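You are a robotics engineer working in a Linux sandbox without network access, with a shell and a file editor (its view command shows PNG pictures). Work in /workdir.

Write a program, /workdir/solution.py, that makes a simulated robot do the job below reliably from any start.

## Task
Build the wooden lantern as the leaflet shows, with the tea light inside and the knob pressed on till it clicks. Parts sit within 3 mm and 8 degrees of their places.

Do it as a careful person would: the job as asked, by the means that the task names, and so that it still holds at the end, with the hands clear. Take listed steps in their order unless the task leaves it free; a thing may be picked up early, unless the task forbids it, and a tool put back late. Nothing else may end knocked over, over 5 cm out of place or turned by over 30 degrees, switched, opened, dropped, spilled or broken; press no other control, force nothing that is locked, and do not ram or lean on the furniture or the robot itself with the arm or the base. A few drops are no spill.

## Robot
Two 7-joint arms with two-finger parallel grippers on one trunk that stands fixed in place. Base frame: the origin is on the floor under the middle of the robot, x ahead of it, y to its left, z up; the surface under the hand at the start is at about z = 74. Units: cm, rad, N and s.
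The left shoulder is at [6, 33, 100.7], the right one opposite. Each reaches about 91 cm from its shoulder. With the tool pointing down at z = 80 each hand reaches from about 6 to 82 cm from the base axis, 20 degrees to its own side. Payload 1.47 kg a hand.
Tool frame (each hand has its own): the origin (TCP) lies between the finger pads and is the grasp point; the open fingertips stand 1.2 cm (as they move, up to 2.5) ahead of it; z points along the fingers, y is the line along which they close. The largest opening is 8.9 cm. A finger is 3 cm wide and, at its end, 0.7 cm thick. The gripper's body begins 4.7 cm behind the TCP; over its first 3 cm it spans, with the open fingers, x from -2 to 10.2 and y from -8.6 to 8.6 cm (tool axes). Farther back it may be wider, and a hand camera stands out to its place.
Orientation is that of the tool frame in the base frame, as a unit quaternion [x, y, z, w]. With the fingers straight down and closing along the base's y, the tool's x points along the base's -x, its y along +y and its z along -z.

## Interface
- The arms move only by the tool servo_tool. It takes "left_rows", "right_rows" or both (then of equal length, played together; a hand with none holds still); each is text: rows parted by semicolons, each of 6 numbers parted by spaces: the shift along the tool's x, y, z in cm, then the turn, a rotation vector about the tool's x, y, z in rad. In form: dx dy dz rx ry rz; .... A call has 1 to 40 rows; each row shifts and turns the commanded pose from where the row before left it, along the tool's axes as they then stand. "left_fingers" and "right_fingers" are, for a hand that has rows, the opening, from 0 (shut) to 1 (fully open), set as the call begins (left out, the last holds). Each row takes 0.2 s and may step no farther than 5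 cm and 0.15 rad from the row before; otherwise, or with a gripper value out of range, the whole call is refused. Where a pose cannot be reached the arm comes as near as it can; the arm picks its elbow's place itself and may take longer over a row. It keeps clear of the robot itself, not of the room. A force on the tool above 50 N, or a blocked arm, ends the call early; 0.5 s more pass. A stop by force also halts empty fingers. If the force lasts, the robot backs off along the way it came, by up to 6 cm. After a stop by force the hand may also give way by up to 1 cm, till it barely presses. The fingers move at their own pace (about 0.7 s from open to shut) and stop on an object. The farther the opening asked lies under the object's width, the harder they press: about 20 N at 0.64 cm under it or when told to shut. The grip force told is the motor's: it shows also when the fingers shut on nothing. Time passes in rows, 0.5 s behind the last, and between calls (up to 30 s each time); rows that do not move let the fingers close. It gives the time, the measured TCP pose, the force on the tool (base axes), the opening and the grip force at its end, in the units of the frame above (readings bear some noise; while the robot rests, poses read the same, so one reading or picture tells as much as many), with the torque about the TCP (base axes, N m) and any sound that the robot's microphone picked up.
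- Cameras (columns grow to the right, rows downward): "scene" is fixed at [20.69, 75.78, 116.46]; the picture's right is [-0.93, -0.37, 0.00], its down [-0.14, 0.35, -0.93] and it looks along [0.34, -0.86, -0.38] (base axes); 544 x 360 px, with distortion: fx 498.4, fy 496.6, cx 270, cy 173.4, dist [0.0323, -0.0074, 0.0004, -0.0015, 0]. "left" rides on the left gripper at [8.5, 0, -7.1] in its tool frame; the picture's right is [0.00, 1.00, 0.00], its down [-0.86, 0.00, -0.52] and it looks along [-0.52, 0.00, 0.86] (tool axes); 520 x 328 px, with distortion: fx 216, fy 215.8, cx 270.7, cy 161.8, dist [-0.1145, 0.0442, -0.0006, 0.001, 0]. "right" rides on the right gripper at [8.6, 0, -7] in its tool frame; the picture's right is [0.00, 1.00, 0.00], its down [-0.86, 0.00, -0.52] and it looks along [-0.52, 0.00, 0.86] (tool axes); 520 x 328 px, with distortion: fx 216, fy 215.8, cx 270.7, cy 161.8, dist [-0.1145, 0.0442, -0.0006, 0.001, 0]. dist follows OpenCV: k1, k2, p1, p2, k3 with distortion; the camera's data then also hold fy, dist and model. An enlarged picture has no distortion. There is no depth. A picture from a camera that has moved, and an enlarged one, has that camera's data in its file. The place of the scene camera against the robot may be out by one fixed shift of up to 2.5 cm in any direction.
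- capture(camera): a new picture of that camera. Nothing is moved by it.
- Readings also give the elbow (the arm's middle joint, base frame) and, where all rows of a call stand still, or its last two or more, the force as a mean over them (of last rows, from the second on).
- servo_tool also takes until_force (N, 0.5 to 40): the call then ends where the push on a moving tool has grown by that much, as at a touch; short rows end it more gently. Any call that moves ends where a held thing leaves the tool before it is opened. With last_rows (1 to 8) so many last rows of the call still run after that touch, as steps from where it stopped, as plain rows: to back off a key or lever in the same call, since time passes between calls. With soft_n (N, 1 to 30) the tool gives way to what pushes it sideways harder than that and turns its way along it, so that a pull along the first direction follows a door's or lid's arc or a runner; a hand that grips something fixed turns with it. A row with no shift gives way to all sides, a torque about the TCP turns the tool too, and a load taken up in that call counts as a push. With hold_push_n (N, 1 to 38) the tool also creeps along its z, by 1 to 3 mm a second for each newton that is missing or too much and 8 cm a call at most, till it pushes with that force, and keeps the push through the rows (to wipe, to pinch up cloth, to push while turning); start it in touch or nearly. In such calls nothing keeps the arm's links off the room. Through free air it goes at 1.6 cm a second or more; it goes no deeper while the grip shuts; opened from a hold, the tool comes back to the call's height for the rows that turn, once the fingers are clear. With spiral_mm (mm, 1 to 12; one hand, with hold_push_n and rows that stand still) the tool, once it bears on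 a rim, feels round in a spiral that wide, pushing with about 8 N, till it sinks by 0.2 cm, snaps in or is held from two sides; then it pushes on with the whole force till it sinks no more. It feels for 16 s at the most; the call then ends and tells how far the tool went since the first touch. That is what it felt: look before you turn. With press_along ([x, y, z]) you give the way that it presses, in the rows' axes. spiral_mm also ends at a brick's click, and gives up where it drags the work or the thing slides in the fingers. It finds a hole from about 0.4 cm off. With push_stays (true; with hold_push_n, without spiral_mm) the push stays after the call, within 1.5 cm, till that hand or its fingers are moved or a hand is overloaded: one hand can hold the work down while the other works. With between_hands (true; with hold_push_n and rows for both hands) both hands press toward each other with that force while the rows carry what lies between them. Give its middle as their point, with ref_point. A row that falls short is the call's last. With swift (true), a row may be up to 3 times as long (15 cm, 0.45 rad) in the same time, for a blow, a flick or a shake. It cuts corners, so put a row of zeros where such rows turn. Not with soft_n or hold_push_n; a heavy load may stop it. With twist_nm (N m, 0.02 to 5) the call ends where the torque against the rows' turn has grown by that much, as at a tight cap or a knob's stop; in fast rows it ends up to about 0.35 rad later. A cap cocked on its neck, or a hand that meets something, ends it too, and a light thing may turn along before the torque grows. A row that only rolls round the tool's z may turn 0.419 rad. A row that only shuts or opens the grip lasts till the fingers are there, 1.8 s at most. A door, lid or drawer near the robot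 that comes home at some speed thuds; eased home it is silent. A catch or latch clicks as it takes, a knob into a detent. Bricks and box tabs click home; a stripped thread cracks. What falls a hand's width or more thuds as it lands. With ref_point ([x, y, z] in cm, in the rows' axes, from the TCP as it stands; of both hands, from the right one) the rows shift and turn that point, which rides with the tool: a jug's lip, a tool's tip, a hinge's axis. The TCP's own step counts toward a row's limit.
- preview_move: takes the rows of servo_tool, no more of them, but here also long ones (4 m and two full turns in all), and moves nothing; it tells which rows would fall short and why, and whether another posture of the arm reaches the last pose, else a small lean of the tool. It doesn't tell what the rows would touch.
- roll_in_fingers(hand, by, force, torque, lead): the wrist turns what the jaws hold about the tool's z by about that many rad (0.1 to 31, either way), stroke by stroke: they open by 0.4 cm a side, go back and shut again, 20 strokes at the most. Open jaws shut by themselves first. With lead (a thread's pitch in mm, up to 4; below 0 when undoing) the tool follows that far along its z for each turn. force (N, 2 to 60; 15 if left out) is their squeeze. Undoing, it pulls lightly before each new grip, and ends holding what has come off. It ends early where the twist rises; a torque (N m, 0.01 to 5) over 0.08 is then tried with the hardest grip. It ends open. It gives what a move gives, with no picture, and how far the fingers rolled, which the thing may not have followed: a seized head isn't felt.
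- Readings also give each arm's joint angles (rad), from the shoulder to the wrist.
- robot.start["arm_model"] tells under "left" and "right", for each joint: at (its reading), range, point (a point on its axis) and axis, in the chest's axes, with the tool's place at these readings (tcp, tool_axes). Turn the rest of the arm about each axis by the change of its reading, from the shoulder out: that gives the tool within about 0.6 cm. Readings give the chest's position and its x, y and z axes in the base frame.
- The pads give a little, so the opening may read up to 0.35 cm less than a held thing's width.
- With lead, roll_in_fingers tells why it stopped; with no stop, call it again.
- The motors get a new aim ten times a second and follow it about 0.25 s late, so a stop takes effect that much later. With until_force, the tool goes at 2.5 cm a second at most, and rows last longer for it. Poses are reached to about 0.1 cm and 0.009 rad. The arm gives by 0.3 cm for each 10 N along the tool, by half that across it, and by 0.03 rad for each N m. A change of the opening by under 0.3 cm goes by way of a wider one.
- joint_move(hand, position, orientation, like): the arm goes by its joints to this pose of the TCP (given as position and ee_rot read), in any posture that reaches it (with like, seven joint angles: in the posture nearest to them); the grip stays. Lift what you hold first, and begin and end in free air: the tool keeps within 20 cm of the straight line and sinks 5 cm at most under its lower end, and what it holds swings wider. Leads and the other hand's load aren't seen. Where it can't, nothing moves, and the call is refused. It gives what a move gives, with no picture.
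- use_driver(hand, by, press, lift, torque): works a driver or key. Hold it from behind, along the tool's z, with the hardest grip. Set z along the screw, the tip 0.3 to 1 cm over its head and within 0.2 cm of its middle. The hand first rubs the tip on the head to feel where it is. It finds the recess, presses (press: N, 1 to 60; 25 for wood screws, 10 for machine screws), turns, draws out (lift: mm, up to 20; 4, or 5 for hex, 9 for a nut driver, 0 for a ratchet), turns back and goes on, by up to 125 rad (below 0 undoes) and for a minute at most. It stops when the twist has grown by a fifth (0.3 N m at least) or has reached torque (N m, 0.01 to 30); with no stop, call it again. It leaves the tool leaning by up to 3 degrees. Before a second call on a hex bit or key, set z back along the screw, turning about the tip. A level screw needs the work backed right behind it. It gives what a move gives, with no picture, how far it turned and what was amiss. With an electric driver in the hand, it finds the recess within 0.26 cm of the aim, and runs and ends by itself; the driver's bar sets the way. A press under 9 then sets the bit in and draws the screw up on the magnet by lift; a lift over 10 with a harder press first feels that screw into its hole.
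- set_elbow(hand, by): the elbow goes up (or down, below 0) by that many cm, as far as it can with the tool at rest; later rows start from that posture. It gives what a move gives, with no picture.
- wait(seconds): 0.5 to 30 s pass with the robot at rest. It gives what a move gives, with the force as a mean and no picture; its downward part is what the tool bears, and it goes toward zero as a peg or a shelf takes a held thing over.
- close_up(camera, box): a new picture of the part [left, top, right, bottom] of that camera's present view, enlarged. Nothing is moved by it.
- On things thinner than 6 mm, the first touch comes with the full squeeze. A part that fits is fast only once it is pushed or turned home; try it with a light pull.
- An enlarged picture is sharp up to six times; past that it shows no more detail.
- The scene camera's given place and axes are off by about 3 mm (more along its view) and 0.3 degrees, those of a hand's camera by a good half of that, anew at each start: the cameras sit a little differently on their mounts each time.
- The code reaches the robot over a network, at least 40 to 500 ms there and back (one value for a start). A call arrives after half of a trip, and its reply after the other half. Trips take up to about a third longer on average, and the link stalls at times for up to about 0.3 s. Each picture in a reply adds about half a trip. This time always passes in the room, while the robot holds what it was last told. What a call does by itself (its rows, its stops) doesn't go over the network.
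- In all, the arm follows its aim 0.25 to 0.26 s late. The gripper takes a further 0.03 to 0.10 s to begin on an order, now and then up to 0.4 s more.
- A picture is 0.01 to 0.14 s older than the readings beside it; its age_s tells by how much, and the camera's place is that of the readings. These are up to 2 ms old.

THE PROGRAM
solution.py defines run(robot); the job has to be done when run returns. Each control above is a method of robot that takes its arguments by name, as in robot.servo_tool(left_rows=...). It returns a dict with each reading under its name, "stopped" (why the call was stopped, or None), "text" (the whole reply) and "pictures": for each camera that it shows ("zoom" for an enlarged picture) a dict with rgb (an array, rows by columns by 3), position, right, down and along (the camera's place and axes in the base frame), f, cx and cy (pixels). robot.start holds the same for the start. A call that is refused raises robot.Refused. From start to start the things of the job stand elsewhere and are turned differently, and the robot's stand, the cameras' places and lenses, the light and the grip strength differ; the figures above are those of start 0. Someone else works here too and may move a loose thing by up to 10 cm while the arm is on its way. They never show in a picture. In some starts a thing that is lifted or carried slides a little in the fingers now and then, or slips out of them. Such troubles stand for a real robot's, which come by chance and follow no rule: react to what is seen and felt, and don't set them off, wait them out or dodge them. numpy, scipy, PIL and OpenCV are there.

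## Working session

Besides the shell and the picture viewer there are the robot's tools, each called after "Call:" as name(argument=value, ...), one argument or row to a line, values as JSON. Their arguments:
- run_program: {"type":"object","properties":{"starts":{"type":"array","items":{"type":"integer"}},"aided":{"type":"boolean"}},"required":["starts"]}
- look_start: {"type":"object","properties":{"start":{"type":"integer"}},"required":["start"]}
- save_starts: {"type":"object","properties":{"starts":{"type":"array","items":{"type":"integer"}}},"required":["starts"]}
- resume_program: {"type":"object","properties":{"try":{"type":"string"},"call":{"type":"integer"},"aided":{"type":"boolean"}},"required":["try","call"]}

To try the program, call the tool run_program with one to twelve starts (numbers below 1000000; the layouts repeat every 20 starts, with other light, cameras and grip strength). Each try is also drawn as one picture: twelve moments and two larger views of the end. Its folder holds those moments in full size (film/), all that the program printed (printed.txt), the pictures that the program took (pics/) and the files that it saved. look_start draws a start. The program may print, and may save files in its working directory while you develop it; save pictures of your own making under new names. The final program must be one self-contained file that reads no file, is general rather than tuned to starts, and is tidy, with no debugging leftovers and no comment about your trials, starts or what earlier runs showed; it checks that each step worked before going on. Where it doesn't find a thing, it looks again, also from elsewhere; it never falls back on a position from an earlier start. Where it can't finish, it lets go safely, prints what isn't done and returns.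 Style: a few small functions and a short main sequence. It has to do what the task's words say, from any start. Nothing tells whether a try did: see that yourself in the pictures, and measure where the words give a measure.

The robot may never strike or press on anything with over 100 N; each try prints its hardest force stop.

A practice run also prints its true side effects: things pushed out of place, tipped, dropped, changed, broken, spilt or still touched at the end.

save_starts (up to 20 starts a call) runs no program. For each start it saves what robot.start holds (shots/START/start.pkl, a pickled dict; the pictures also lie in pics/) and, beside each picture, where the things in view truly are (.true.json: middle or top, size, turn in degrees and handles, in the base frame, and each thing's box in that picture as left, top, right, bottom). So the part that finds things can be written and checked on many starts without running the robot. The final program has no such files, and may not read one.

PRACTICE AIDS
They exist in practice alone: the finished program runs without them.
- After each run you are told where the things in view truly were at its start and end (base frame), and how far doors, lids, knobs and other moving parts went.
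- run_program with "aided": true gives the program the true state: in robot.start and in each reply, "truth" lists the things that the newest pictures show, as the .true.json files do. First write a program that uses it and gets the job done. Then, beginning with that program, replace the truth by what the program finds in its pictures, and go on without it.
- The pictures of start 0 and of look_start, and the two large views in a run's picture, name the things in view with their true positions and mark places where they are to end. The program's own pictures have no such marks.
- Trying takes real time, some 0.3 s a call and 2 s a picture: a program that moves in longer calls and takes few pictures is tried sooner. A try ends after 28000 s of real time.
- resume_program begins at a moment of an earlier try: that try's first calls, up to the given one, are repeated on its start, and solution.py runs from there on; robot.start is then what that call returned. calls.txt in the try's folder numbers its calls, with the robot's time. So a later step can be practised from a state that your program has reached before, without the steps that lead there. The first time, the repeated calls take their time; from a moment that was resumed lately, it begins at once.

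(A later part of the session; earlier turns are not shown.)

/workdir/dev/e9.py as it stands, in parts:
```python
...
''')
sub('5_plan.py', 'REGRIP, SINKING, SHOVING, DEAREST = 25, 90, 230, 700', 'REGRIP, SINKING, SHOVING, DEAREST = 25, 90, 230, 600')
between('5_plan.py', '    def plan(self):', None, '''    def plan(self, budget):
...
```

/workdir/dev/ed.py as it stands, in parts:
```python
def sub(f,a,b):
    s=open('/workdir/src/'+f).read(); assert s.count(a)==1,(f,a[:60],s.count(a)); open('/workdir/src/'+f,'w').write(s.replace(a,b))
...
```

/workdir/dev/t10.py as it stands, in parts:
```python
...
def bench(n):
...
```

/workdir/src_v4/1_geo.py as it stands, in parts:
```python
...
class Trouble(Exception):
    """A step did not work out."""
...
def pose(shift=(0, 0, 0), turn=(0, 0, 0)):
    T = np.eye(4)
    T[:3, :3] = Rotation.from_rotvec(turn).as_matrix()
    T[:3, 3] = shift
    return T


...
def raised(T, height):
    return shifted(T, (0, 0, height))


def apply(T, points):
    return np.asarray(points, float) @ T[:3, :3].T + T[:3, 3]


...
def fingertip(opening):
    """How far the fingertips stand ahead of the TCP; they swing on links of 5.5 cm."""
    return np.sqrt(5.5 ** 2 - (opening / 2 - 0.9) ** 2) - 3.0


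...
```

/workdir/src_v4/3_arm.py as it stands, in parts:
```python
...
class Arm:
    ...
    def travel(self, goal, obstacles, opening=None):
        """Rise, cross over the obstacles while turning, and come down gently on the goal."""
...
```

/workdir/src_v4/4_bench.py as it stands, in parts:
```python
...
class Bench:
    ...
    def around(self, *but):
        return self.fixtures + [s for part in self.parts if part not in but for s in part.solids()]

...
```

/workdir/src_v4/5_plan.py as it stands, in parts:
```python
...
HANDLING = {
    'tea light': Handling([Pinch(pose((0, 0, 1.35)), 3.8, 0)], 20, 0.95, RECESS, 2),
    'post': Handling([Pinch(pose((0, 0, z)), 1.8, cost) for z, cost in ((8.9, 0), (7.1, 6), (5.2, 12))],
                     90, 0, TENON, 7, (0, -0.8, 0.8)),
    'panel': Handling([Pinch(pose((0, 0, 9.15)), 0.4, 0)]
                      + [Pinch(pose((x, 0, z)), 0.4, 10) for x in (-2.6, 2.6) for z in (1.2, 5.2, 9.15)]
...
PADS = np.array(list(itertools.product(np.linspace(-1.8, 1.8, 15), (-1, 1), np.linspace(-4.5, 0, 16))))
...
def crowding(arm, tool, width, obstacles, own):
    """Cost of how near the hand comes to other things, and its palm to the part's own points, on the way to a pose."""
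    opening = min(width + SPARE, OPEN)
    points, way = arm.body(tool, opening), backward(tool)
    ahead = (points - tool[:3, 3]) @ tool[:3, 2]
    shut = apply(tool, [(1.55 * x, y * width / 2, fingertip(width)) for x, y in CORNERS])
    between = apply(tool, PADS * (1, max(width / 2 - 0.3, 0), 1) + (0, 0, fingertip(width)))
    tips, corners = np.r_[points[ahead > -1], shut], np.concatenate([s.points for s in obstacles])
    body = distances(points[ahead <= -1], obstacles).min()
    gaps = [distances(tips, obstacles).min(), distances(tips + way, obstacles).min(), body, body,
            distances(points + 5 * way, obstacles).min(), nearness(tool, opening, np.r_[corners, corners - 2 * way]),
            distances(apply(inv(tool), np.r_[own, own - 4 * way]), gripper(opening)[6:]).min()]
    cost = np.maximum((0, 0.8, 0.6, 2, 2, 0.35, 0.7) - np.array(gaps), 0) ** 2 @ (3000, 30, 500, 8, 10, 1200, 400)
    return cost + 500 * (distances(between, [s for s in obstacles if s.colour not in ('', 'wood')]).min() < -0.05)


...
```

```bash
cd /workdir; cat src/6_build.py; cat dev/hook.py dev/drop.py dev/fn.sh
```

```text
# ---------------------------------------------------------------- taking and seating

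IN_HAND = (0.15, 0.1, 0.15, 0.004, 0.03, 0.004)
SLIDES = list(itertools.product((0, 0.8, 1.6), (0, 10, -10, 20, -20)))
BUDGETS = (50, 200, 350, DEAREST, DEAREST)
NUDGES = [(0, 0), (0, 0), (0, 0.08), (0, -0.08), (0.13, 0), (-0.13, 0), (0, 0.16), (0, -0.16), (0.25, 0), (-0.25, 0)]


def height_over(bench, part, seat):
    """How high the part stands over its seat; None where it is not in line with it."""
    offset = inv(bench.lantern.pose @ seat) @ part.pose
    x, y, height = part.middle(offset) - part.centre
    upright = abs(offset[2, 2]) if part.kind in REVERSIBLE else offset[2, 2]
    askew = part.kind == 'panel' and abs(offset[1, 0]) > 0.09
    return height if np.hypot(x, y) < 0.4 and upright > np.cos(np.radians(7)) and not askew else None


def take(bench, part, way):
    """Look once more at the part from just above it, and grip it.

    Where that look disagrees twice with the same closer examination, the part is taken to be hidden from there.
    """
    arm, width, part.pose, goal = way.arm, way.pinch.width, way.source, way.source @ way.grasp
    above = part.points()[:, 2].max() + 4.3 - goal[2, 3]
    arm.travel(shifted(goal, above * backward(goal)), bench.around(), min(width + SPARE, OPEN))
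    where, score = fit([arm.view(framing(part))], part, part.pose, FLAT, bench.around(part))
    if score > 0.5:
        part.pose, goal = where, where @ way.grasp
    elif norm(part.middle() - part.doubted_at) > 0.5:
        part.doubted_at = part.middle()
        raise Trouble(f'the {part.kind} is not where it was')
    touched = arm.move(goal, 0.5, until_force=5)
    if norm((arm.pose - goal)[:3, 3]) > (0.25 if touched else 0.8):
        raise Trouble(f'the hand met something on its way to the {part.kind}')
    arm.settle(goal, (0, 0, 0), (0.08, 0.08, 0.06))
    arm.grip(max(width - 1.3, 0))
    if abs(arm.opening - width) > min(0.35, 0.6 * width):
        raise Trouble(f'the fingers did not close on the {part.kind}')
    arm.load, arm.held, arm.width = part, inv(way.grasp), arm.opening


def lift(arm):
    if arm.move(shifted(arm.aim, 2 * backward(arm.aim)), 0.3, until_force=12):
        raise Trouble(f'the {arm.load.kind} is caught')


def take_aim(bench, arm):
    """Measure how the load sits in the fingers and where the lantern stands; step back if the load hides it."""
    part, lantern, pads = arm.load, bench.lantern, arm.pose @ pose((0, 0, 1.2))
    views, best = [arm.view(np.r_[framing(part, 1.5), framing(lantern)])], 0.45
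    found = None
    for sunk, turn in SLIDES:
        guess = raised(pads @ spin(turn, 1) @ inv(pads) @ part.pose, -sunk)
        where, score = fit(views, part, guess, IN_HAND, bench.around(part), pads)
        if score > best:
            found, best = where, score + 0.08
        if best > 0.85:
            break
    if found is None:
        raise Trouble(f'the {part.kind} is not in the fingers as it was')
    part.pose, arm.held = found, inv(arm.pose) @ found
    where, score = fit(views, lantern, lantern.pose, FLAT, bench.around(lantern))
    if score < 0.5:
        hover = arm.aim
        arm.travel(shifted(hover, (*-5 * hover[:2, 0], 3)), bench.around(part))
        where, score = fit([arm.view(framing(lantern))], lantern, lantern.pose, FLAT, bench.around(lantern))
        if score < 0.5:
            raise Trouble('the lantern is not where it was')
        arm.travel(hover, bench.around(part))
    lantern.pose = where


def enter(bench, arm, seat):
    """Feel the load into the mouth of its seat. Gives the tool's pose for the load being home."""
    entry, obstacles = HANDLING[arm.load.kind].entry, bench.around(arm.load)
    arm.travel(raised(bench.lantern.pose @ seat @ inv(arm.held), entry + 1.8), obstacles)
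    for x, y in NUDGES:
        take_aim(bench, arm)
        goal = bench.lantern.pose @ seat @ pose((x, y, 0)) @ inv(arm.held)
        arm.move(raised(goal, entry + 1), 0.6, until_force=6)
        arm.settle(raised(goal, entry + 0.25), arm.held[:3, 3], (0.05, 0.05, 0.2))
        arm.move(raised(goal, max(entry - 0.9, 0)), 0.1, until_force=5)
        if arm.pose[2, 3] - goal[2, 3] < entry - 0.35:
            return goal
        arm.glide(arm.line(raised(goal, entry + 1.8), 0.6))
    raise Trouble(f'the {arm.load.kind} does not go into its seat')


def lower(arm, goal):
    """Go down to a pose, and on after a light touch."""
    for _ in range(4):
        if not arm.move(goal, 0.4, until_force=8):
            return


def press_home(arm, goal):
    """Push the load down until it bears on its seat; the knob, until it clicks."""
    if arm.aim[2, 3] - goal[2, 3] > 0.5:
        lower(arm, raised(goal, 0.3))
    for depth in np.arange(0.4, 3, 0.3):
        stopped = arm.move(raised(goal, -depth), 0.12, until_force=35)
        if stopped or arm.read('wrist_force')[2] > HANDLING[arm.load.kind].press or 'snap' in arm.heard:
            break
    arm.move(raised(goal, arm.pose[2, 3] - goal[2, 3]), 0.3)


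def seat_load(bench, arm, target):
    """Bring the load into its seat. One that is in the seat's mouth already is only pushed on."""
    home, height = bench.lantern.pose @ target.seat, height_over(bench, arm.load, target.seat)
    short = target.pose[2, 3] - home[2, 3]
    if height is not None and height < HANDLING[arm.load.kind].entry - 0.2:
        goal = raised(arm.aim, -height)
    else:
        lift(arm)
        goal = enter(bench, arm, target.seat)
    if short > 1:
        lower(arm, raised(goal, short))
    else:
        press_home(arm, goal)


def set_down(bench, arm, where):
    goal = where @ inv(arm.held)
    arm.travel(raised(goal, 2), bench.around(arm.load))
    arm.move(raised(goal, -0.6), 0.2, until_force=4)


def put_back(bench, arm, where):
    """Set the load down where it was; failing that, lower it until it bears on something."""
    for _ in range(2):
        with contextlib.suppress(Trouble, arm.robot.Refused):
            return arm.load and set_down(bench, arm, where)
    if arm.load:
        arm.move(raised(arm.aim, TABLE - arm.load.points()[:, 2].min()), 0.4, until_force=4)


def let_go(arm):
    """Open the fingers, and draw them back."""
    arm.load = None
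    arm.grip(min(arm.opening + 1.2, OPEN))
    arm.glide(arm.line(arm.within_reach(shifted(arm.aim, 5 * backward(arm.aim))), 1.0))


def shove(bench, arm, way):
    """Set the fingertips down behind a part, and push it along."""
    start, shift = way.source @ way.grasp, (way.target.pose - way.source)[:3, 3]
    arm.travel(shifted(start, 4 * backward(start)), bench.around(), SPARE)
    arm.move(raised(start, -0.1), 0.3, until_force=2)
    arm.move(shifted(arm.aim, shift * (1 + 0.8 / norm(shift))), 0.4, until_force=6)
    arm.move(shifted(arm.aim, -0.5 * shift / norm(shift)), 0.3)


def transfer(bench, part, way):
    """Carry out a plan. If it fails, note at which end, and put back a part that is still in the fingers."""
    arm, source = bench.use(way.arm), way.source
    try:
        if way.pinch is SHOVE:
            shove(bench, arm, way)
            part.pose = way.target.pose
            part.failures.append((arm, way.source @ way.grasp))
            return
        take(bench, part, way)
        source = part.pose
        if way.target.seat is None:
            lift(arm)
            set_down(bench, arm, way.target.pose)
            part.moves += 1
        else:
            seat_load(bench, arm, way.target)
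            part.pose = bench.lantern.pose @ way.target.seat
    except (Trouble, arm.robot.Refused):
        part.failures.append((arm, (way.target.pose if arm.load else way.source) @ way.grasp))
        put_back(bench, arm, source)
        raise
    finally:
        let_go(arm)


# ---------------------------------------------------------------- the job

def make_room(bench, seat):
    """Set the knob aside while it is easy to reach, if the lantern is going to stand in the way of it."""
    knob = next(part for part in bench.parts if part.kind == 'knob')
    for _ in range(4):
        try:
            locate(bench, knob)
            way = norm(knob.middle() - bench.lantern.middle()) < 14 and Planner(bench, knob, seat).detour()
            if not way:
                return
            transfer(bench, knob, way)
        except (Trouble, bench.robot.Refused) as trouble:
            print('Trying again:', trouble)


def is_home(bench, part, seat):
    height = height_over(bench, part, seat)
    return height is not None and height < 0.25 and (part.kind != 'knob' or any('snap' in a.heard for a in bench.arms))


def bring_home(bench, part, seat):
    """Work on a part until it is seen in its seat. Tells whether that came about."""
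    for attempt in range(10):
        try:
            locate(bench, part)
            if is_home(bench, part, seat):
                return True
            if attempt or part.put_off:
                bench.upset = True
                locate(bench, bench.lantern)
            budget = max(BUDGETS[part.put_off], 350 * bench.on_lantern(part))
            transfer(bench, part, Planner(bench, part, seat).plan(budget))
        except Stuck as trouble:
            print('Putting off:', trouble)
            break
        except (Trouble, bench.robot.Refused) as trouble:
            print('Trying again:', trouble)
    return False


def install(bench, kind, seats):
    """Fill the seats with parts of that kind. One that is hard to take waits, and so does the seat that it lies by."""
    def appeal(seat):
        where = bench.lantern.pose @ seat
        room = min([distances(apply(p.pose, skin(p.shape)), part.solids(where)).min() for p in others] + [3])
        return room + 10 * (norm(part.middle() - part.middle(where)) < 3)

    while seats:
        part, *others = sorted((p for p in bench.parts if p.kind == kind), key=lambda p: (p.put_off, p.pose[0, 3]))
        if part.put_off == len(BUDGETS):
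            raise Trouble(f'the {kind} could not be put in')
        seat = max(seats, key=appeal)
        if bring_home(bench, part, seat):
            bench.fasten(part, seat)
            seats = [T for T in seats if T is not seat]
        else:
            part.put_off += 1


def go_over(bench):
    """After a mishap, see that the posts and panels are still in their seats, and put them back if not."""
    for _ in range(3):
        if bench.upset:
            bench.upset = False
            for part in [p for p in bench.built if p.kind in ('post', 'panel')]:
                install(bench, part.kind, [bench.loosen(part)])


def steps(lantern):
    """The leaflet's steps: the seats on the base for each kind of part, with the far ones first."""
    def far_first(seats):
        return sorted(seats, key=lambda T: -norm((lantern.pose @ T)[:2, 3] - (0, 33)))

    deck = BASE_TOP + POST
    return {'tea light': [pose((0, 0, BASE_TOP - RECESS))],
            'post': far_first(pose((x, y, BASE_TOP)) for x, y in HOLES),
            'panel': far_first(spin(yaw) @ pose((0, PITCH, BASE_TOP)) for yaw in range(0, 360, 90)),
            'frame': [pose((0, 0, deck))],
            'roof': [pose((0, 0, deck + FRAME - EAVE))],
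            'knob': [pose((0, 0, deck + FRAME - EAVE + BLOCK))]}


def run(robot):
    bench = Bench(robot)
    try:
        prepare(bench)
        make_room(bench, steps(bench.lantern)['knob'][0])
        for kind, seats in steps(bench.lantern).items():
            install(bench, kind, seats)
            if kind in ('post', 'panel'):
                go_over(bench)
        print('The lantern is built.')
    except (Trouble, robot.Refused) as trouble:
        left = [part.kind for part in bench.parts if part is not bench.lantern]
        print(f'Not done: {trouble}. Not in place:', ', '.join(left) or 'all parts')
    for arm in bench.arms:
        with contextlib.suppress(Trouble, robot.Refused):
            park(arm, bench.around())


# ======== dev hooks
import builtins, pickle, time, traceback, sys
np.set_printoptions(precision=2, suppress=True, linewidth=200)
_trace = open('trace.txt', 'w'); _log = open('log.txt', 'w'); _G = dict(t=0, truth={}, n=0, t0=time.time())
def log(*a): builtins.print(f"[{_G['t']:.0f}]", *a, file=_log, flush=True)
def print(*a): log('PRINT', *a)
class _Robot:
    def __init__(s, r): s.r = r; s.start = r.start; s.Refused = r.Refused
    def __getattr__(s, name):
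        def call(**k):
            try: r = getattr(s.r, name)(**k)
            except s.Refused as e: log('  REFUSED', name, str(e)[:300]); raise
            _G['n'] += 1; _G['t'] = r.get('time_s', _G['t'])
            if r.get('truth'): _G['truth'] = r['truth']
            f = sys._getframe(1); names = []
            while f and len(names) < 3:
                if f.f_code.co_name not in ('call', 'play', 'move', 'glide', '_play'): names.append(f.f_code.co_name)
                f = f.f_back
            h = k.get('hand') or ('left' if 'left_rows' in k else 'right' if 'right_rows' in k else None)
            if r.get('stopped'): log('  stop', _G['n'], '/'.join(names), r[h + '_position'], r[h + '_wrist_force'], r['stopped'][:150])
            if h: builtins.print(_G['n'], _G['t'], name[:5], h[0], '/'.join(names), r[h + '_position'], 'F', r[h + '_wrist_force'], 'w', r[h + '_gripper_width'], r[h + '_grip_force'], 'q', np.array(r[h + '_joint angles']), 'e', np.array(r[h + '_elbow']).round(), file=_trace, flush=True)
            if r.get('heard'): log('  SOUND', r['heard'], _G['n'], '/'.join(names))
            return r
        return call
_fits = open('fits.pkl', 'wb')
def _dump(v):
    p = dict(v.picture); p['rgb'] = cv2.imencode('.jpg', p['rgb'], [1, 95, cv2.IMWRITE_JPEG_SAMPLING_FACTOR, cv2.IMWRITE_JPEG_SAMPLING_FACTOR_444])[1]
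    return dict(side=v.arm.side, picture=p, tool=v.arm.pose, hand=_raw(v.hand), mount=v.arm.mount_error)
def _raw(ss): return [(s.colour, s.points.astype(np.float32), s.planes.astype(np.float32)) for s in ss]
def _near(part, where):
    T = [t for t in _G['truth'] if part.kind in t['name'] and 'centre' in t]
    if not T: return T, ''
    c = apply(where, part.centre); t = min(T, key=lambda t: norm(c - t['centre']))
    return T, f"err {c - t['centre']} tyaw {t['yaw']} ttilt {t['tilt']}"
_fit = fit; _pend = []
def _flush():
    if not _pend: return
    name, n, views, part, guess, slack, others, a, k, where, score = max(_pend, key=lambda p: p[-1] + 0.08 * (p is _pend[0] and p[0] == 'take_aim'))
    first = _pend[0]; d = np.r_[part.middle(where) - part.middle(first[4]), screw(where @ inv(first[4]))[3:]]; _G['f'] = _G.get('f', -1) + 1; T, e = _near(part, where)
    log(f" fit#{_G['f']} call {n} {name} {part.kind.split()[0]} {views[-1].arm.side[0]} s={score:.2f} d={d[:3]} {np.degrees(d[3:]).round(1)} at {part.middle(where)} tilt {np.degrees(np.arccos(np.clip(where[2, 2], -1, 1))):.0f} {e}" + (f' of {len(_pend)} first {first[-1]:.2f}' if len(_pend) > 1 else ''))
    pickle.dump(dict(name=name, kind=part.kind, views=[_dump(v) for v in views], shape=_raw(part.shape), guess=first[4], slack=slack, others=_raw(others), where=where, truth=T, a=a, k=k), _fits); _fits.flush(); _pend.clear()
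def fit(views, part, guess, slack, others, *a, **k):
    if _pend and (_pend[0][2] is not views or _pend[0][3] is not part): _flush()
    where, score = _fit(views, part, guess, slack, others, *a, **k); f = sys._getframe(1)
    while f.f_code.co_name[0] == '<': f = f.f_back
    _pend.append((f.f_code.co_name, _G['n'], views, part, guess, slack, others, a, k, where, score))
    return where, score
_call = Arm.call
def _armcall(self, *a, **k): _flush(); return _call(self, *a, **k)
_armcall.__code__ = _armcall.__code__.replace(co_name='call'); Arm.call = _armcall
_identify = identify
def identify(views, part, others, near):
    t = time.process_time(); w, s = _identify(views, part, others, near); _flush()
    log(f'identify {part.kind} near {np.array(near)} s={s:.2f} at {part.middle(w)} z {w[:3, 2]} {_near(part, w)[1]} cpu {time.process_time() - t:.0f}'); return w, s
_transfer = transfer
def transfer(bench, part, w):
    _flush(); _G['bench'] = bench
    if w:
        f = lambda T: f"{T[:3, 3].round().astype(int)} yaw {heading(T)[0]:.0f} lean {-np.degrees((spin(-heading(T)[0])[:3, :3] @ heading(T)[1])[1]):.0f} {np.round(w.arm.posture(T)[1:]).astype(int)}"
        log(f"plan {part.kind} {w.arm.side[0]} w{w.pinch.width} cost {w.cost:.0f} {'seat' if w.target.seat is not None else 'rest'} pick {f(w.source @ w.grasp)} put {f(w.target.pose @ w.grasp)} call {_G['n']}")
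    pickle.dump(dict(n=_G['n'], fixtures=_raw(bench.fixtures), board=bench.board, parts=[(p.kind, p.pose, _raw(p.shape) if p is bench.lantern else None) for p in bench.parts], index=bench.parts.index(part), mounts=[a.mount_error for a in bench.arms]), _states); _states.flush()
    return _transfer(bench, part, w)
_states = open('states.pkl', 'wb')
_calibrate = calibrate
def calibrate(arm, *a):
    r = _calibrate(arm, *a); log('calibrate', arm.side, r[0][:3, 3], round(r[1], 2), screw(arm.mount_error) * [1, 1, 1, 57, 57, 57]); return r
_run = run
def run(robot):
    try: _run(_Robot(robot))
    except Exception: _flush(); log(traceback.format_exc()[-900:]); builtins.print(traceback.format_exc()[-200:])
    _flush(); log('end real', round(time.time() - _G['t0']), 'cpu', round(time.process_time()))


# ======== dev: let go of things on purpose, to exercise the recovery
_P = {'tea light': 0.1, 'post': 0.12, 'panel': 0.5, 'frame': 0.3, 'roof': 0.5, 'knob': 0.2}
_glide = Arm.glide
def glide(self, poses, opening=None, **o):
    if '_R' not in _G: _G['_R'] = np.random.default_rng(int(self.robot.start['pictures']['scene']['rgb'].sum()))
    R = _G['_R']
    if self.load and sys._getframe(1).f_code.co_name == 'cross' and len(poses) > 4 and not hasattr(self.load, 'dropped'):
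        self.load.dropped = 1
        if R.random() < _P[self.load.kind]:
            path = np.cumsum([0] + [norm(a[:3, 3] - b[:3, 3]) for a, b in zip(poses, poses[1:])])
            k = max(1, min(int(np.searchsorted(path, R.uniform(0.1, 0.95) * path[-1])), len(poses) - 2))
            _glide(self, poses[:k]); load, self.load = self.load, None
            self.play(poses[k:k + 2], min(self.opening + 0.8, OPEN)); self.load = load
            log('DROP', load.kind, load.middle(self.pose @ self.held))
            self.play([self.aim], 0)
            return _glide(self, poses[k + 2:] or [self.aim])
    _glide(self, poses, opening, **o)
Arm.glide = glide
_install = install
def install(bench, kind, seat):
    try: _install(bench, kind, seat)
    except Trouble as t: log('FAILED', kind); raise
t(){ awk -v a=$2 -v b=$3 '$2>=a && $2<=b' /workdir/runs/$1/trace.txt | sed 's/ \+/ /g; s/F \[[^]]*\]//; s/\[ /[/g; s/\/transfer//g; s/ servo / /' | cut -c1-170; echo; }
tf(){ awk -v a=$2 -v b=$3 '$2>=a && $2<=b' /workdir/runs/$1/trace.txt | sed 's/ \+/ /g; s/ q \[.*//; s/\[ /[/g; s/\/transfer//g; s/ servo / /' | cut -c1-170; echo; }
g(){ awk -F'[][]' -v a=$2 -v b=$3 '$2+0>=a && $2+0<=b' /workdir/runs/$1/log.txt | sed 's/ \+/ /g; s/\[ /[/g; s/the force on the tool changed by as much as was asked.*/FORCE/' | cut -c1-175; echo; }
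```

```bash
cd /workdir/dev; cat ed.py; cat > e40.py <<'EOF'
from ed import *
# 1. pads' swept volume
sub('5_plan.py', """    between = apply(tool, PADS * (1, max(width / 2 - 0.3, 0), 1) + (0, 0, fingertip(width)))
""", """    between = np.concatenate([apply(tool, PADS * (1, max(width / 2 + gap, 0), 1) + (0, 0, fingertip(width)))
                              for gap in (-0.3, 0.2, 0.45, 0.7)])
""")
# 2. nudges
sub('6_build.py', """NUDGES = [(0, 0), (0, 0), (0, 0.08), (0, -0.08), (0.13, 0), (-0.13, 0), (0, 0.16), (0, -0.16), (0.25, 0), (-0.25, 0)]
""", """NUDGES = [(0, 0), (0.09, 0.09), (-0.09, -0.09), (0, 0), (-0.15, 0.18), (0.15, -0.18), (0.2, 0.27), (-0.2, -0.27)]
""")
sub('6_build.py', """        goal = bench.lantern.pose @ seat @ pose((x, y, 0)) @ inv(arm.held)
""", """        goal = bench.lantern.pose @ seat @ pose((0 if kind == 'panel' else x, y, 0)) @ inv(arm.held)
""")
sub('6_build.py', """    entry, obstacles = HANDLING[arm.load.kind].entry, bench.around(arm.load)
    arm.travel(raised(bench.lantern.pose @ seat @ inv(arm.held), entry + 1.8), obstacles)
""", """    kind, entry = arm.load.kind, HANDLING[arm.load.kind].entry
    arm.travel(raised(bench.lantern.pose @ seat @ inv(arm.held), entry + 1.8), bench.around(arm.load))
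""")
sub('6_build.py', """    raise Trouble(f'the {arm.load.kind} does not go into its seat')""", """    raise Trouble(f'the {kind} does not go into its seat')""")
EOF
python3 e40.py; cat off.py | head -60; cat t27.py; cat t20.py
```

```text
def sub(f,a,b):
    s=open('/workdir/src/'+f).read(); assert s.count(a)==1,(f,a[:60],s.count(a)); open('/workdir/src/'+f,'w').write(s.replace(a,b))
def between(f,a,b,new):
    s=open('/workdir/src/'+f).read(); i=s.index(a); j=s.index(b,i+1) if b else len(s); open('/workdir/src/'+f,'w').write(s[:i]+new+s[j:])
import sys, pickle, glob, numpy as np, cv2, time
sys.path.insert(0,'/workdir/dev')
from mont import mont
for f in sorted(glob.glob('/workdir/src/[0-9]_*.py')): exec(compile(open(f).read(),f,'exec'))
np.set_printoptions(precision=2,suppress=True,linewidth=170)
class FakeArm:
    def __init__(s,side): s.side=side; s.mount_error=np.eye(4)
def cook(raw): return [Solid(c,p,pl.astype(float)) for c,p,pl in raw]
def mkview(d):
    a=FakeArm(d['side']); a.pose,a.opening,a.mount_error=d['tool'],5,d['mount']
    p=dict(d['picture']); p['rgb']=cv2.imdecode(p['rgb'],1); v=View(a,p); v.hand=cook(d['hand']); return v
def records(run,name='fits'):
    f=open(f'/workdir/runs/{run}/{name}.pkl','rb')
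    while True:
        try: yield pickle.load(f)
        except EOFError: return
def rec(run,i):
    for j,r in enumerate(records(run)):
        if j==i: return unpack(r)
def unpack(r):
    r['views']=[mkview(v) for v in r['views']]; r['part']=Part(r['kind'],r['guess'],cook(r['shape'])); r['others']=cook(r['others']); return r
def draw(view,solids,others=(),span=0.1,k=1):
    im=np.ascontiguousarray(view.picture['rgb'][:,:,::-1]); im=cv2.resize(im,None,fx=k,fy=k)
    p,n,f,h=find_edges(view,solids,list(others),span); e=view.project(p)
    for a,b,c,m in zip(e,f,h,n):
        ok=c and abs((a-b)@m)<1+view.f/800
        cv2.circle(im,tuple(((a+.5)*k*16-8).astype(int)),24,(0,255,0) if ok else (0,255,255) if c else (0,0,255),-1,cv2.LINE_AA,4)
    return im
def state(run,i):
    s=list(records(run,'states'))[i]
    class R: start=pickle.load(open(f"/workdir/shots/{int(run.split('start')[1])%20}/start.pkl",'rb'))
    b=Bench(R); b.fixtures=cook(s['fixtures']); b.board=s['board']
    b.parts=[Part(k,T,cook(sh) if sh else None) for k,T,sh in s['parts']]; b.lantern=next(p for p in b.parts if p.kind=='base')
    return b,b.parts[s['index']]
def desc(w):
    if not w: return 'none'
    f=lambda T: f"{T[:3,3].round(1)} yaw {heading(T)[0]:.0f} lean {-np.degrees((spin(-heading(T)[0])[:3, :3] @ heading(T)[1])[1]):.0f}"
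    return f"{w.arm.side[0]} w{w.pinch.width} cost {w.cost:.0f} {'seat' if w.target.seat is not None else 'rest'} pick {f(w.source@w.grasp)} put {f(w.target.pose@w.grasp)}"
def case(c):
    s=c['s']
    class R: start=pickle.load(open(f"/workdir/shots/{int(c['run'].split('start')[1])%20}/start.pkl",'rb'))
    b=Bench(R); b.fixtures=cook(s['fixtures']); b.board=s['board']
    b.parts=[Part(k,T,cook(sh) if sh else None) for k,T,sh in s['parts']]; b.lantern=next(p for p in b.parts if p.kind=='base')
    p=b.parts[s['index']]; p.pose=c['where']; p.pose=p.pose if b.on_lantern(p) else settled(p,b.fixtures); st=flat(b); seat=[T for k,T in st[13-len(b.parts):] if k==p.kind]
    return b,p,(seat or [T for k,T in st if k==p.kind])[0]

def flat(b): return [(k,T) for k,L in steps(b.lantern).items() for T in L]
# replan every saved state of some runs; show the ones that cost more than 12
from off import *
from multiprocessing import Pool
def one(a):
    run,i=a; b,p=state(run,i); st=flat(b); seat=([T for k,T in st[13-len(b.parts):] if k==p.kind] or [st[-1][1]])[0]
    try: w=Planner(b,p,seat).plan(DEAREST)
    except Stuck: w=None
    return f"{run[-2:]}:{i} {p.kind} {desc(w)} "+(f"depth {fingertip(w.pinch.width)-((w.pinch.frame[:3,3]-w.grasp[:3,3])@w.grasp[:3,2]):.2f}" if w and w.pinch.frame is not None else ''), w.cost if w else 999
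jobs=[(r,i) for r in sys.argv[1:] for i in range(len(list(records(r,'states'))))]
with Pool(2) as P:
    for o,c in P.imap(one,jobs):
        if c>14: print(o,flush=True)
from t21 import *
run=sys.argv[1]; S=list(records(run,'states'))
for i,s in enumerate(S):
    if s['n'] not in map(int,sys.argv[2:]): continue
    b,p=state(run,i); b.fixtures=[s for s in b.fixtures if s.colour!="white"]; find_leaflet(b,survey(run)); st=flat(b); seat=([T for k,T in st[13-len(b.parts):] if k==p.kind] or [st[-1][1]])[0]
    t=time.process_time(); P=Planner(b,p,seat); w=P.plan(DEAREST); print(s['n'],p.kind,p.middle(),desc(w),p.middle(w.target.pose),round(time.process_time()-t))
```

```bash
cd /workdir/dev; . ./fn.sh; g 023_start44 0 99999 | grep -v "fit#" | awk 'NR>20' | cut -c1-150 | head -150
```

```text
[759] PRINT Trying again: the panel slipped out of the fingers
[787] identify panel near [50.76 9.24 95.78] s=0.47 at [51.75 19.73 81.61] z [0. -1. -0.02] err [0.55 0.13 1.71] tyaw 1.0 ttilt 90 cpu 5
[844] identify panel near [51.2 15.4 74. ] s=0.85 at [51.28 19.76 79.84] z [-0.01 1. -0.01] err [0.08 0.16 -0.06] tyaw 1.0 ttilt 90 cpu 6
[870] PRINT Putting off: the panel is hard to take where it lies
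[898] plan panel l w0.4 cost 8 seat pick [48 21 85] yaw 90 lean -0 [37 -16 0 44 -74] put [54 4 87] yaw 91 lean -0 [50 -31 0 54 -58] call 409
[914] stop 417 cross/travel/enter [48.98, 19.17, 96.26] [0.0, -1.2, 0.1] stopped in row 7 (left hand): the held thing left the tool; the commanded pos
[917] PRINT Trying again: the panel slipped out of the fingers
[939] identify panel near [48.97 19.14 91.13] s=0.85 at [43.08 21.13 76.49] z [-1. 0.01 -0.03] err [-0.02 0.13 -0.01] tyaw -91.0 ttilt 90 cpu 4
[964] PRINT Putting off: the panel is hard to take where it lies
[991] plan panel l w0.4 cost 21 seat pick [53 21 85] yaw 90 lean -0 [44 -14 1 51 -77] put [54 4 87] yaw 91 lean -0 [50 -31 0 54 -58] call 446
[1001] stop 450 take/transfer/transfer [52.97, 21.07, 87.16] [0.6, 0.1, 0.3] stopped in row 6 (left hand): FORCE
[1004] PRINT Trying again: the hand met something on its way to the panel
[1018] plan panel l w0.4 cost 17 seat pick [53 21 85] yaw -90 lean -0 [44 -14 1 52 103] put [54 4 87] yaw 91 lean -0 [50 -31 0 54 -58] call 461
[1054] PRINT Trying again: the fingers did not close on the panel
[1074] plan panel r w0.4 cost 48 seat pick [53 22 85] yaw 270 lean -15 [62 46 12 61 51] put [54 4 87] yaw -89 lean -15 [51 34 12 46 67] call 478
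[1122] PRINT Trying again: the fingers did not close on the panel
[1145] plan panel r w0.4 cost 41 seat pick [53 22 85] yaw 90 lean 15 [61 45 12 61 -129] put [54 3 87] yaw -89 lean 15 [58 41 9 75 46] call 500
[1195] PRINT Trying again: the fingers did not close on the panel
[1218] PRINT Putting off: the panel is hard to take where it lies
[1249] plan panel l w0.4 cost 20 seat pick [56 21 85] yaw 87 lean 2 [45 -15 2 46 -76] put [54 4 87] yaw 91 lean -8 [48 -29 6 48 -65] call 527
[1261] PRINT Trying again: the panel is not where it was
[1276] plan panel l w0.4 cost 7 seat pick [57 21 85] yaw 269 lean -2 [45 -14 2 49 105] put [54 4 87] yaw 91 lean -0 [50 -31 0 54 -58] call 542
[1353] plan panel l w7.3 cost 90 rest pick [39 21 78] yaw 179 lean -0 [28 -20 0 26 19] put [36 38 77] yaw 90 lean 0 [23 10 0 24 -100] call 576
[1415] plan panel l w7.3 cost 55 seat pick [36 39 77] yaw 89 lean -53 [35 38 32 68 -160] put [50 1 89] yaw -89 lean 38 [41 -26 39 41 81] call 596
[1447] stop 604 cross/travel/enter [42.45, 21.93, 88.81] [0.3, -0.7, 0.4] stopped in row 15 (left hand): the held thing left the tool; the commanded p
[1451] PRINT Trying again: the panel slipped out of the fingers
[1477] identify panel near [43.42 18.41 85.58] s=0.97 at [36.84 24.79 75.13] z [-0.29 0.96 -0.01] err [0.04 0.09 0.03] tyaw -163.0 ttilt 90 cpu 2
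[1498] plan panel l w7.3 cost 74 seat pick [36 27 77] yaw 107 lean -53 [24 20 59 54 -154] put [50 1 89] yaw -89 lean 38 [41 -26 39 41 80] call 629
[1593] plan panel l w0.4 cost 78 seat pick [52 25 80] yaw 93 lean -60 [44 13 47 73 -140] put [51 8 90] yaw 181 lean 30 [57 -24 9 94 22] call 668
[1640] PRINT Trying again: the fingers did not close on the panel
[1655] plan panel l w0.4 cost 105 seat pick [52 24 84] yaw -88 lean 52 [43 10 44 68 46] put [46 8 91] yaw 181 lean -37 [31 -39 41 25 73] call 686
[1703] PRINT Trying again: the fingers did not close on the panel
[1722] plan panel l w0.4 cost 157 rest pick [52 15 83] yaw -89 lean -15 [45 -27 12 55 128] put [54 -20 81] yaw 141 lean -12 [60 -36 43 59 -32] call 70
[1778] stop 719 set_down/transfer/transfer [54.11, -20.2, 80.62] [0.1, -0.2, 1.4] stopped in row 13 (left hand): FORCE
[1812] identify panel near [55.94 -25.52 78.15] s=0.80 at [55.99 -24.86 75.03] z [0.71 -0.7 -0. ] err [-0.01 -0.06 -0.07] tyaw 45.0 ttilt 90 cpu 3
[1835] plan panel r w7.3 cost 109 rest pick [58 -26 77] yaw 135 lean 0 [44 7 0 36 -52] put [56 -23 77] yaw 270 lean 0 [43 11 0 36 79] call 746
[1902] plan panel r w7.3 cost 47 seat pick [56 -21 77] yaw 90 lean -45 [52 29 31 72 -142] put [50 6 91] yaw 91 lean 45 [43 31 48 41 -79] call 766
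[1945] stop 780 enter/seat_load/transfer [49.76, 5.39, 96.77] [-1.1, -0.2, 1.8] stopped in row 8 (right hand): FORCE
[1952] stop 785 enter/seat_load/transfer [49.77, 5.15, 96.79] [-0.4, 0.6, 0.9] stopped in row 8 (right hand): FORCE
[1964] stop 797 enter/seat_load/transfer [49.72, 5.26, 96.78] [-0.5, -0.2, 1.2] stopped in row 9 (right hand): FORCE
[1970] stop 802 enter/seat_load/transfer [49.83, 5.1, 96.82] [-0.8, 1.0, 0.9] stopped in row 7 (right hand): FORCE
[1980] stop 811 enter/seat_load/transfer [49.87, 5.27, 96.79] [-0.3, 0.9, 1.1] stopped in row 8 (right hand): FORCE
[2055] identify base near [49.71 3.21 75.81] s=0.22 at [67.06 -15.2 79.09] z [0.79 0.27 -0.55] err [17.26 -18.7 3.29] tyaw -89.0 ttilt 0 cpu 35
[2125] identify base near [46. 5.4 74. ] s=0.44 at [49.94 3.55 75.83] z [-0.01 0. 1. ] err [0.14 0.05 0.03] tyaw -89.0 ttilt 0 cpu 26
[2200] identify base near [64.8 -11. 74. ] s=0.14 at [54.62 3.33 75.65] z [-0.93 -0.03 0.38] err [4.82 -0.17 -0.15] tyaw -89.0 ttilt 0 cpu 27
[2250] identify base near [68. 44.2 74. ] s=0.17 at [65.32 48.9 78.59] z [0.38 0.74 -0.55] cpu 25
[2294] identify base near [58. 51. 74.] s=0.16 at [62.9 50.17 77.75] z [0.41 0.69 -0.6 ] cpu 26
[2294] PRINT Putting off: the base is not to be found
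[2372] identify base near [49.71 3.21 75.81] s=0.50 at [67.27 -9.62 79.86] z [0.9 -0.07 -0.42] err [17.47 -13.12 4.06] tyaw -89.0 ttilt 0 cpu 29
[2419] plan panel l w7.3 cost 130 rest pick [52 21 84] yaw 180 lean -18 [34 -15 9 18 25] put [39 32 83] yaw 180 lean 23 [36 -1 0 63 1] call 930
[2465] DROP panel [38.94 30.27 82.67]
[2470] PRINT Trying again: the panel slipped out of the fingers
[2492] identify panel near [38.94 30.26 82.66] s=0.98 at [43.97 31.22 76.22] z [0.82 0.57 0.11] err [0.17 0.12 -0.08] tyaw -54.0 ttilt 83 cpu 3
[2556] identify base near [67.1 -9.97 80.06] s=0.15 at [55.64 2.83 77.37] z [-0.91 0.01 0.42] err [5.84 -0.67 1.57] tyaw -89.0 ttilt 0 cpu 29
[2621] identify base near [46.4 6.2 74. ] s=0.50 at [49.96 3.55 75.81] z [0.06 0.01 1. ] err [0.16 0.05 0.01] tyaw -89.0 ttilt 0 cpu 28
[2702] identify base near [65.2 -11. 74. ] s=0.10 at [54.32 4.29 74.31] z [-0.93 0. 0.36] err [4.52 0.79 -1.49] tyaw -89.0 ttilt 0 cpu 32
[2754] identify base near [68. 43. 74.] s=0.15 at [75.05 55.79 77.93] z [0.3 -0.6 -0.75] cpu 27
[2801] identify base near [78.4 49. 74. ] s=0.13 at [64.93 48.89 78.26] z [0.4 0.73 -0.56] cpu 34
[2801] PRINT Putting off: the base is not to be found
[2859] plan panel l w7.3 cost 134 rest pick [47 33 78] yaw 214 lean -22 [30 -6 35 23 75] put [36 36 77] yaw 270 lean 30 [27 22 29 45 36] call 1051
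[2915] stop 1064 set_down/transfer/transfer [35.93, 36.04, 77.25] [-0.7, 0.1, 0.2] stopped in row 13 (left hand): FORCE
[2916] SOUND thud 1065 grip/let_go/transfer
[2943] identify panel near [35.94 32.47 79.3 ] s=0.98 at [36.03 31. 75.03] z [-0. 1. 0.] err [0.03 0.1 -0.07] tyaw 0.0 ttilt 90 cpu 3
[2973] plan panel l w7.3 cost 169 rest pick [36 27 77] yaw -90 lean 0 [23 -11 0 22 101] put [34 32 83] yaw 180 lean 45 [41 -1 0 84 0] call 1091
[3030] SOUND thud 1105 grip/let_go/transfer
[3058] identify panel near [35.89 32.53 78.88] s=0.79 at [34.12 32.69 75.01] z [1. 0. 0.01] err [0.02 0.09 -0.09] tyaw -90.0 ttilt 90 cpu 4
[3088] plan panel l w7.3 cost 185 rest pick [38 33 77] yaw 180 lean 0 [25 -1 0 22 1] put [56 -27 83] yaw 90 lean -45 [60 -45 40 36 -79] call 1131
[3176] identify panel near [55.56 -25.6 78.66] s=0.91 at [55.55 -24.19 75.04] z [-0.02 -1. 0.02] err [-0.05 0.01 -0.06] tyaw 179.0 ttilt 90 cpu 4
[3203] plan panel r w7.3 cost 208 rest pick [55 -28 77] yaw 89 lean -0 [42 5 0 34 -97] put [35 24 83] yaw -45 lean -45 [54 50 42 59 116] call 1172
[3292] identify panel near [35.75 22.38 78.9 ] s=0.95 at [36.57 22.41 75.72] z [-0.7 0.71 -0.09] err [0.07 0.11 -0.08] tyaw 45.0 ttilt 95 cpu 4
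[3359] identify base near [67.11 -10.03 80.04] s=0.14 at [51.23 5.33 76.96] z [-0.68 0.37 0.63] err [5.03 -2.47 1.16] tyaw -126.0 ttilt 0 cpu 37
[3425] identify base near [50.4 5. 74. ] s=0.08 at [43.92 9.46 73.4 ] z [0. 0.04 1. ] err [-2.28 1.66 -2.4 ] tyaw -126.0 ttilt 0 cpu 37
[3479] identify base near [65.2 -14.2 74. ] s=0.12 at [51.1 4.12 77.24] z [-0.65 0.49 0.58] err [4.9 -3.68 1.44] tyaw -126.0 ttilt 0 cpu 35
[3530] identify base near [68.4 42.2 74. ] s=0.13 at [74.83 55.58 78. ] z [0.27 -0.59 -0.76] cpu 30
[3578] identify base near [58.8 49.4 74. ] s=0.05 at [63.72 47.44 75.95] z [-0.42 -0.81 0.41] cpu 30
[3578] PRINT Putting off: the base is not to be found
[3636] identify panel near [49.98 7.77 82.72] s=0.65 at [43.87 4.73 81.84] z [0.04 0.02 1. ] err [-0.03 0.13 -0.06] tyaw -37.0 ttilt 2 cpu 5
[3667] plan panel r w7.3 cost 177 rest pick [44 5 86] yaw 233 lean -20 [39 44 4 20 13] put [48 5 83] yaw 225 lean 23 [59 42 1 85 2] call 1301
[3703] stop 1305 take/transfer/transfer [44.04, 4.68, 89.69] [-0.2, 0.2, 1.1] stopped in row 6 (right hand): FORCE
[3706] PRINT Trying again: the hand met something on its way to the panel
[3724] plan panel l w7.3 cost 181 rest pick [44 5 86] yaw 232 lean -20 [42 -45 18 53 112] put [38 0 83] yaw 135 lean 23 [49 -45 0 72 0] call 1316
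[3772] stop 1325 take/transfer/transfer [44.01, 4.37, 89.75] [-0.5, -0.7, 1.4] stopped in row 6 (left hand): FORCE
[3775] PRINT Trying again: the hand met something on its way to the panel
[3800] plan panel l w7.3 cost 181 rest pick [44 5 86] yaw 54 lean -23 [42 -28 21 53 -116] put [38 0 83] yaw 135 lean 23 [49 -45 0 72 0] call 1338
[3841] stop 1344 take/transfer/transfer [44.39, 4.61, 89.53] [-0.8, -0.6, 0.8] stopped in row 6 (left hand): FORCE
[3844] PRINT Trying again: the hand met something on its way to the panel
[3898] identify base near [66.93 -9.92 79.85] s=0.10 at [52. 3.03 79.32] z [-0.68 0.43 0.59] err [5.8 -4.77 3.52] tyaw -126.0 ttilt 0 cpu 30
[3965] identify base near [65.2 -11. 74. ] s=0.15 at [50.66 4.28 77.02] z [-0.63 0.52 0.58] err [4.46 -3.52 1.22] tyaw -126.0 ttilt 0 cpu 36
[4017] identify base near [47.2 12.6 74. ] s=0.07 at [47.36 12.4 73.71] z [0.59 0.74 -0.32] err [1.16 4.6 -2.09] tyaw -126.0 ttilt 0 cpu 33
[4066] identify base near [68.4 44.2 74. ] s=0.24 at [77.29 51.4 77.58] z [-0.29 0.59 -0.75] cpu 31
[4114] identify base near [47.6 0.6 74. ] s=0.56 at [46.35 7.88 75.81] z [0.01 -0.01 1. ] err [0.15 0.08 0.01] tyaw -126.0 ttilt 0 cpu 34
[4156] PRINT Putting off: the base is not to be found
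[4228] identify base near [66.93 -9.92 79.85] s=0.11 at [51.37 4.73 77.11] z [-0.66 0.42 0.63] err [5.17 -3.07 1.31] tyaw -126.0 ttilt 0 cpu 36
[4300] identify base near [64.8 -11. 74. ] s=0.18 at [50.91 4.34 77.14] z [-0.67 0.48 0.56] err [4.71 -3.46 1.34] tyaw -126.0 ttilt 0 cpu 35
[4351] identify base near [53.2 9. 74. ] s=0.24 at [55.32 8.94 73.69] z [0.02 0.01 -1. ] err [9.12 1.14 -2.11] tyaw -126.0 ttilt 0 cpu 27
[4396] identify base near [42. 4.6 74. ] s=0.54 at [46.34 7.91 75.79] z [0.05 -0.03 1. ] err [0.14 0.11 -0.01] tyaw -126.0 ttilt 0 cpu 35
[4470] identify base near [68. 43. 74.] s=0.09 at [63.97 47.35 76.15] z [0.43 0.82 -0.37] cpu 32
[4470] PRINT Putting off: the base is not to be found
[4559] identify base near [66.93 -9.92 79.85] s=0.11 at [51.02 4.7 77. ] z [-0.63 0.51 0.58] err [4.82 -3.1 1.2 ] tyaw -126.0 ttilt 0 cpu 38
[4623] identify base near [53.2 9. 74. ] s=0.12 at [48.86 12.33 75.97] z [-0.56 -0.77 0.3 ] err [2.66 4.53 0.17] tyaw -126.0 ttilt 0 cpu 31
[4675] identify base near [65.2 -11. 74. ] s=0.16 at [50.67 4.95 76.38] z [-0.69 0.41 0.6 ] err [4.47 -2.85 0.58] tyaw -126.0 ttilt 0 cpu 36
[4723] identify base near [42. 4.6 74. ] s=0.53 at [46.22 7.73 75.97] z [0.04 -0.02 1. ] err [0.02 -0.07 0.17] tyaw -126.0 ttilt 0 cpu 34
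[4798] identify base near [68.4 42.2 74. ] s=0.10 at [64.25 48.77 78.38] z [0.39 0.78 -0.5 ] cpu 30
[4798] PRINT Putting off: the base is not to be found
[4887] identify base near [66.93 -9.92 79.85] s=0.09 at [51.45 3.34 78.01] z [-0.65 0.42 0.63] err [5.25 -4.46 2.21] tyaw -126.0 ttilt 0 cpu 33
[4954] identify base near [64.8 -11. 74. ] s=0.12 at [49.62 5.01 74.81] z [-0.69 0.44 0.58] err [3.42 -2.79 -0.99] tyaw -126.0 ttilt 0 cpu 37
[5006] identify base near [42. 10.2 74. ] s=0.50 at [46.35 7.82 75.82] z [-0. 0.01 1. ] err [0.15 0.02 0.02] tyaw -126.0 ttilt 0 cpu 30
[5080] identify base near [68.8 44.2 74. ] s=0.04 at [65.62 47.06 77.11] z [-0.41 -0.81 0.42] cpu 34
[5128] identify base near [54. 9. 74.] s=0.14 at [48.64 11.11 73.37] z [0.51 0.79 -0.34] err [2.44 3.31 -2.43] tyaw -126.0 ttilt 0 cpu 25
[5128] PRINT Putting off: the base is not to be found
[5180] plan panel r w0.4 cost 183 rest pick [44 4 87] yaw 144 lean 0 [47 45 0 52 -81] put [56 -22 83] yaw 180 lean 0 [51 29 31 77 -48] call 1667
[5259] PRINT Trying again: the right arm does not get to where it should
[5311] identify base near [67.08 -10.18 80. ] s=0.28 at [53.08 -22.29 80.62] z [0.02 -1. 0.01] err [-0.12 -0.09 -0.08] tyaw -88.0 ttilt 90 cpu 38
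[5378] identify base near [56.8 -22.2 74. ] s=0.27 at [53.05 -21.95 80.63] z [-0.03 1. 0.05] err [-0.15 0.25 -0.07] tyaw -88.0 ttilt 90 cpu 27
[5426] identify base near [65.2 -11. 74. ] s=0.14 at [52.88 -22.27 81.66] z [0. -1. 0.08] err [-0.32 -0.07 0.96] tyaw -88.0 ttilt 90 cpu 25
[5473] identify base near [68. 43. 74.] s=0.08 at [72.87 55.15 78.29] z [0.31 -0.66 -0.69] err [19.67 77.35 -2.41] tyaw -88.0 ttilt 90 cpu 32
[5521] identify base near [58.4 50.2 74. ] s=0.14 at [63.53 49.2 79.09] z [0.43 0.79 -0.43] err [10.33 71.4 -1.61] tyaw -88.0 ttilt 90 cpu 29
[5521] PRINT Putting off: the base is not to be found
[5521] FAILED panel
[5521] PRINT Not done: the panel could not be put in. Not in place: panel, panel, roof, frame, knob
[5555] end real 6105 cpu 2418
```

```bash
cd /workdir; grep -l "identify base" runs/*/log.txt; grep -c "is not where it was" runs/0{1[5-9],2}*/log.txt | grep -v ":0"; grep -h "is not where it was" runs/*/log.txt | sed 's/.*: the//' | sort | uniq -c
```

```text
runs/017_start22/log.txt
runs/021_start45/log.txt
runs/023_start43/log.txt
runs/023_start44/log.txt
runs/023_start45/log.txt
runs/017_start20/log.txt:1
runs/017_start21/log.txt:2
runs/017_start22/log.txt:3
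runs/017_start23/log.txt:1
runs/017_start24/log.txt:1
runs/017_start26/log.txt:2
runs/018_start30/log.txt:1
runs/020_start14/log.txt:1
runs/021_start43/log.txt:1
runs/021_start44/log.txt:1
runs/021_start45/log.txt:1
runs/023_start43/log.txt:1
runs/023_start44/log.txt:1
      7  lantern is not where it was
      5  panel is not where it was
      2  post is not where it was
      1  roof is not where it was
      2  tea light is not where it was
```

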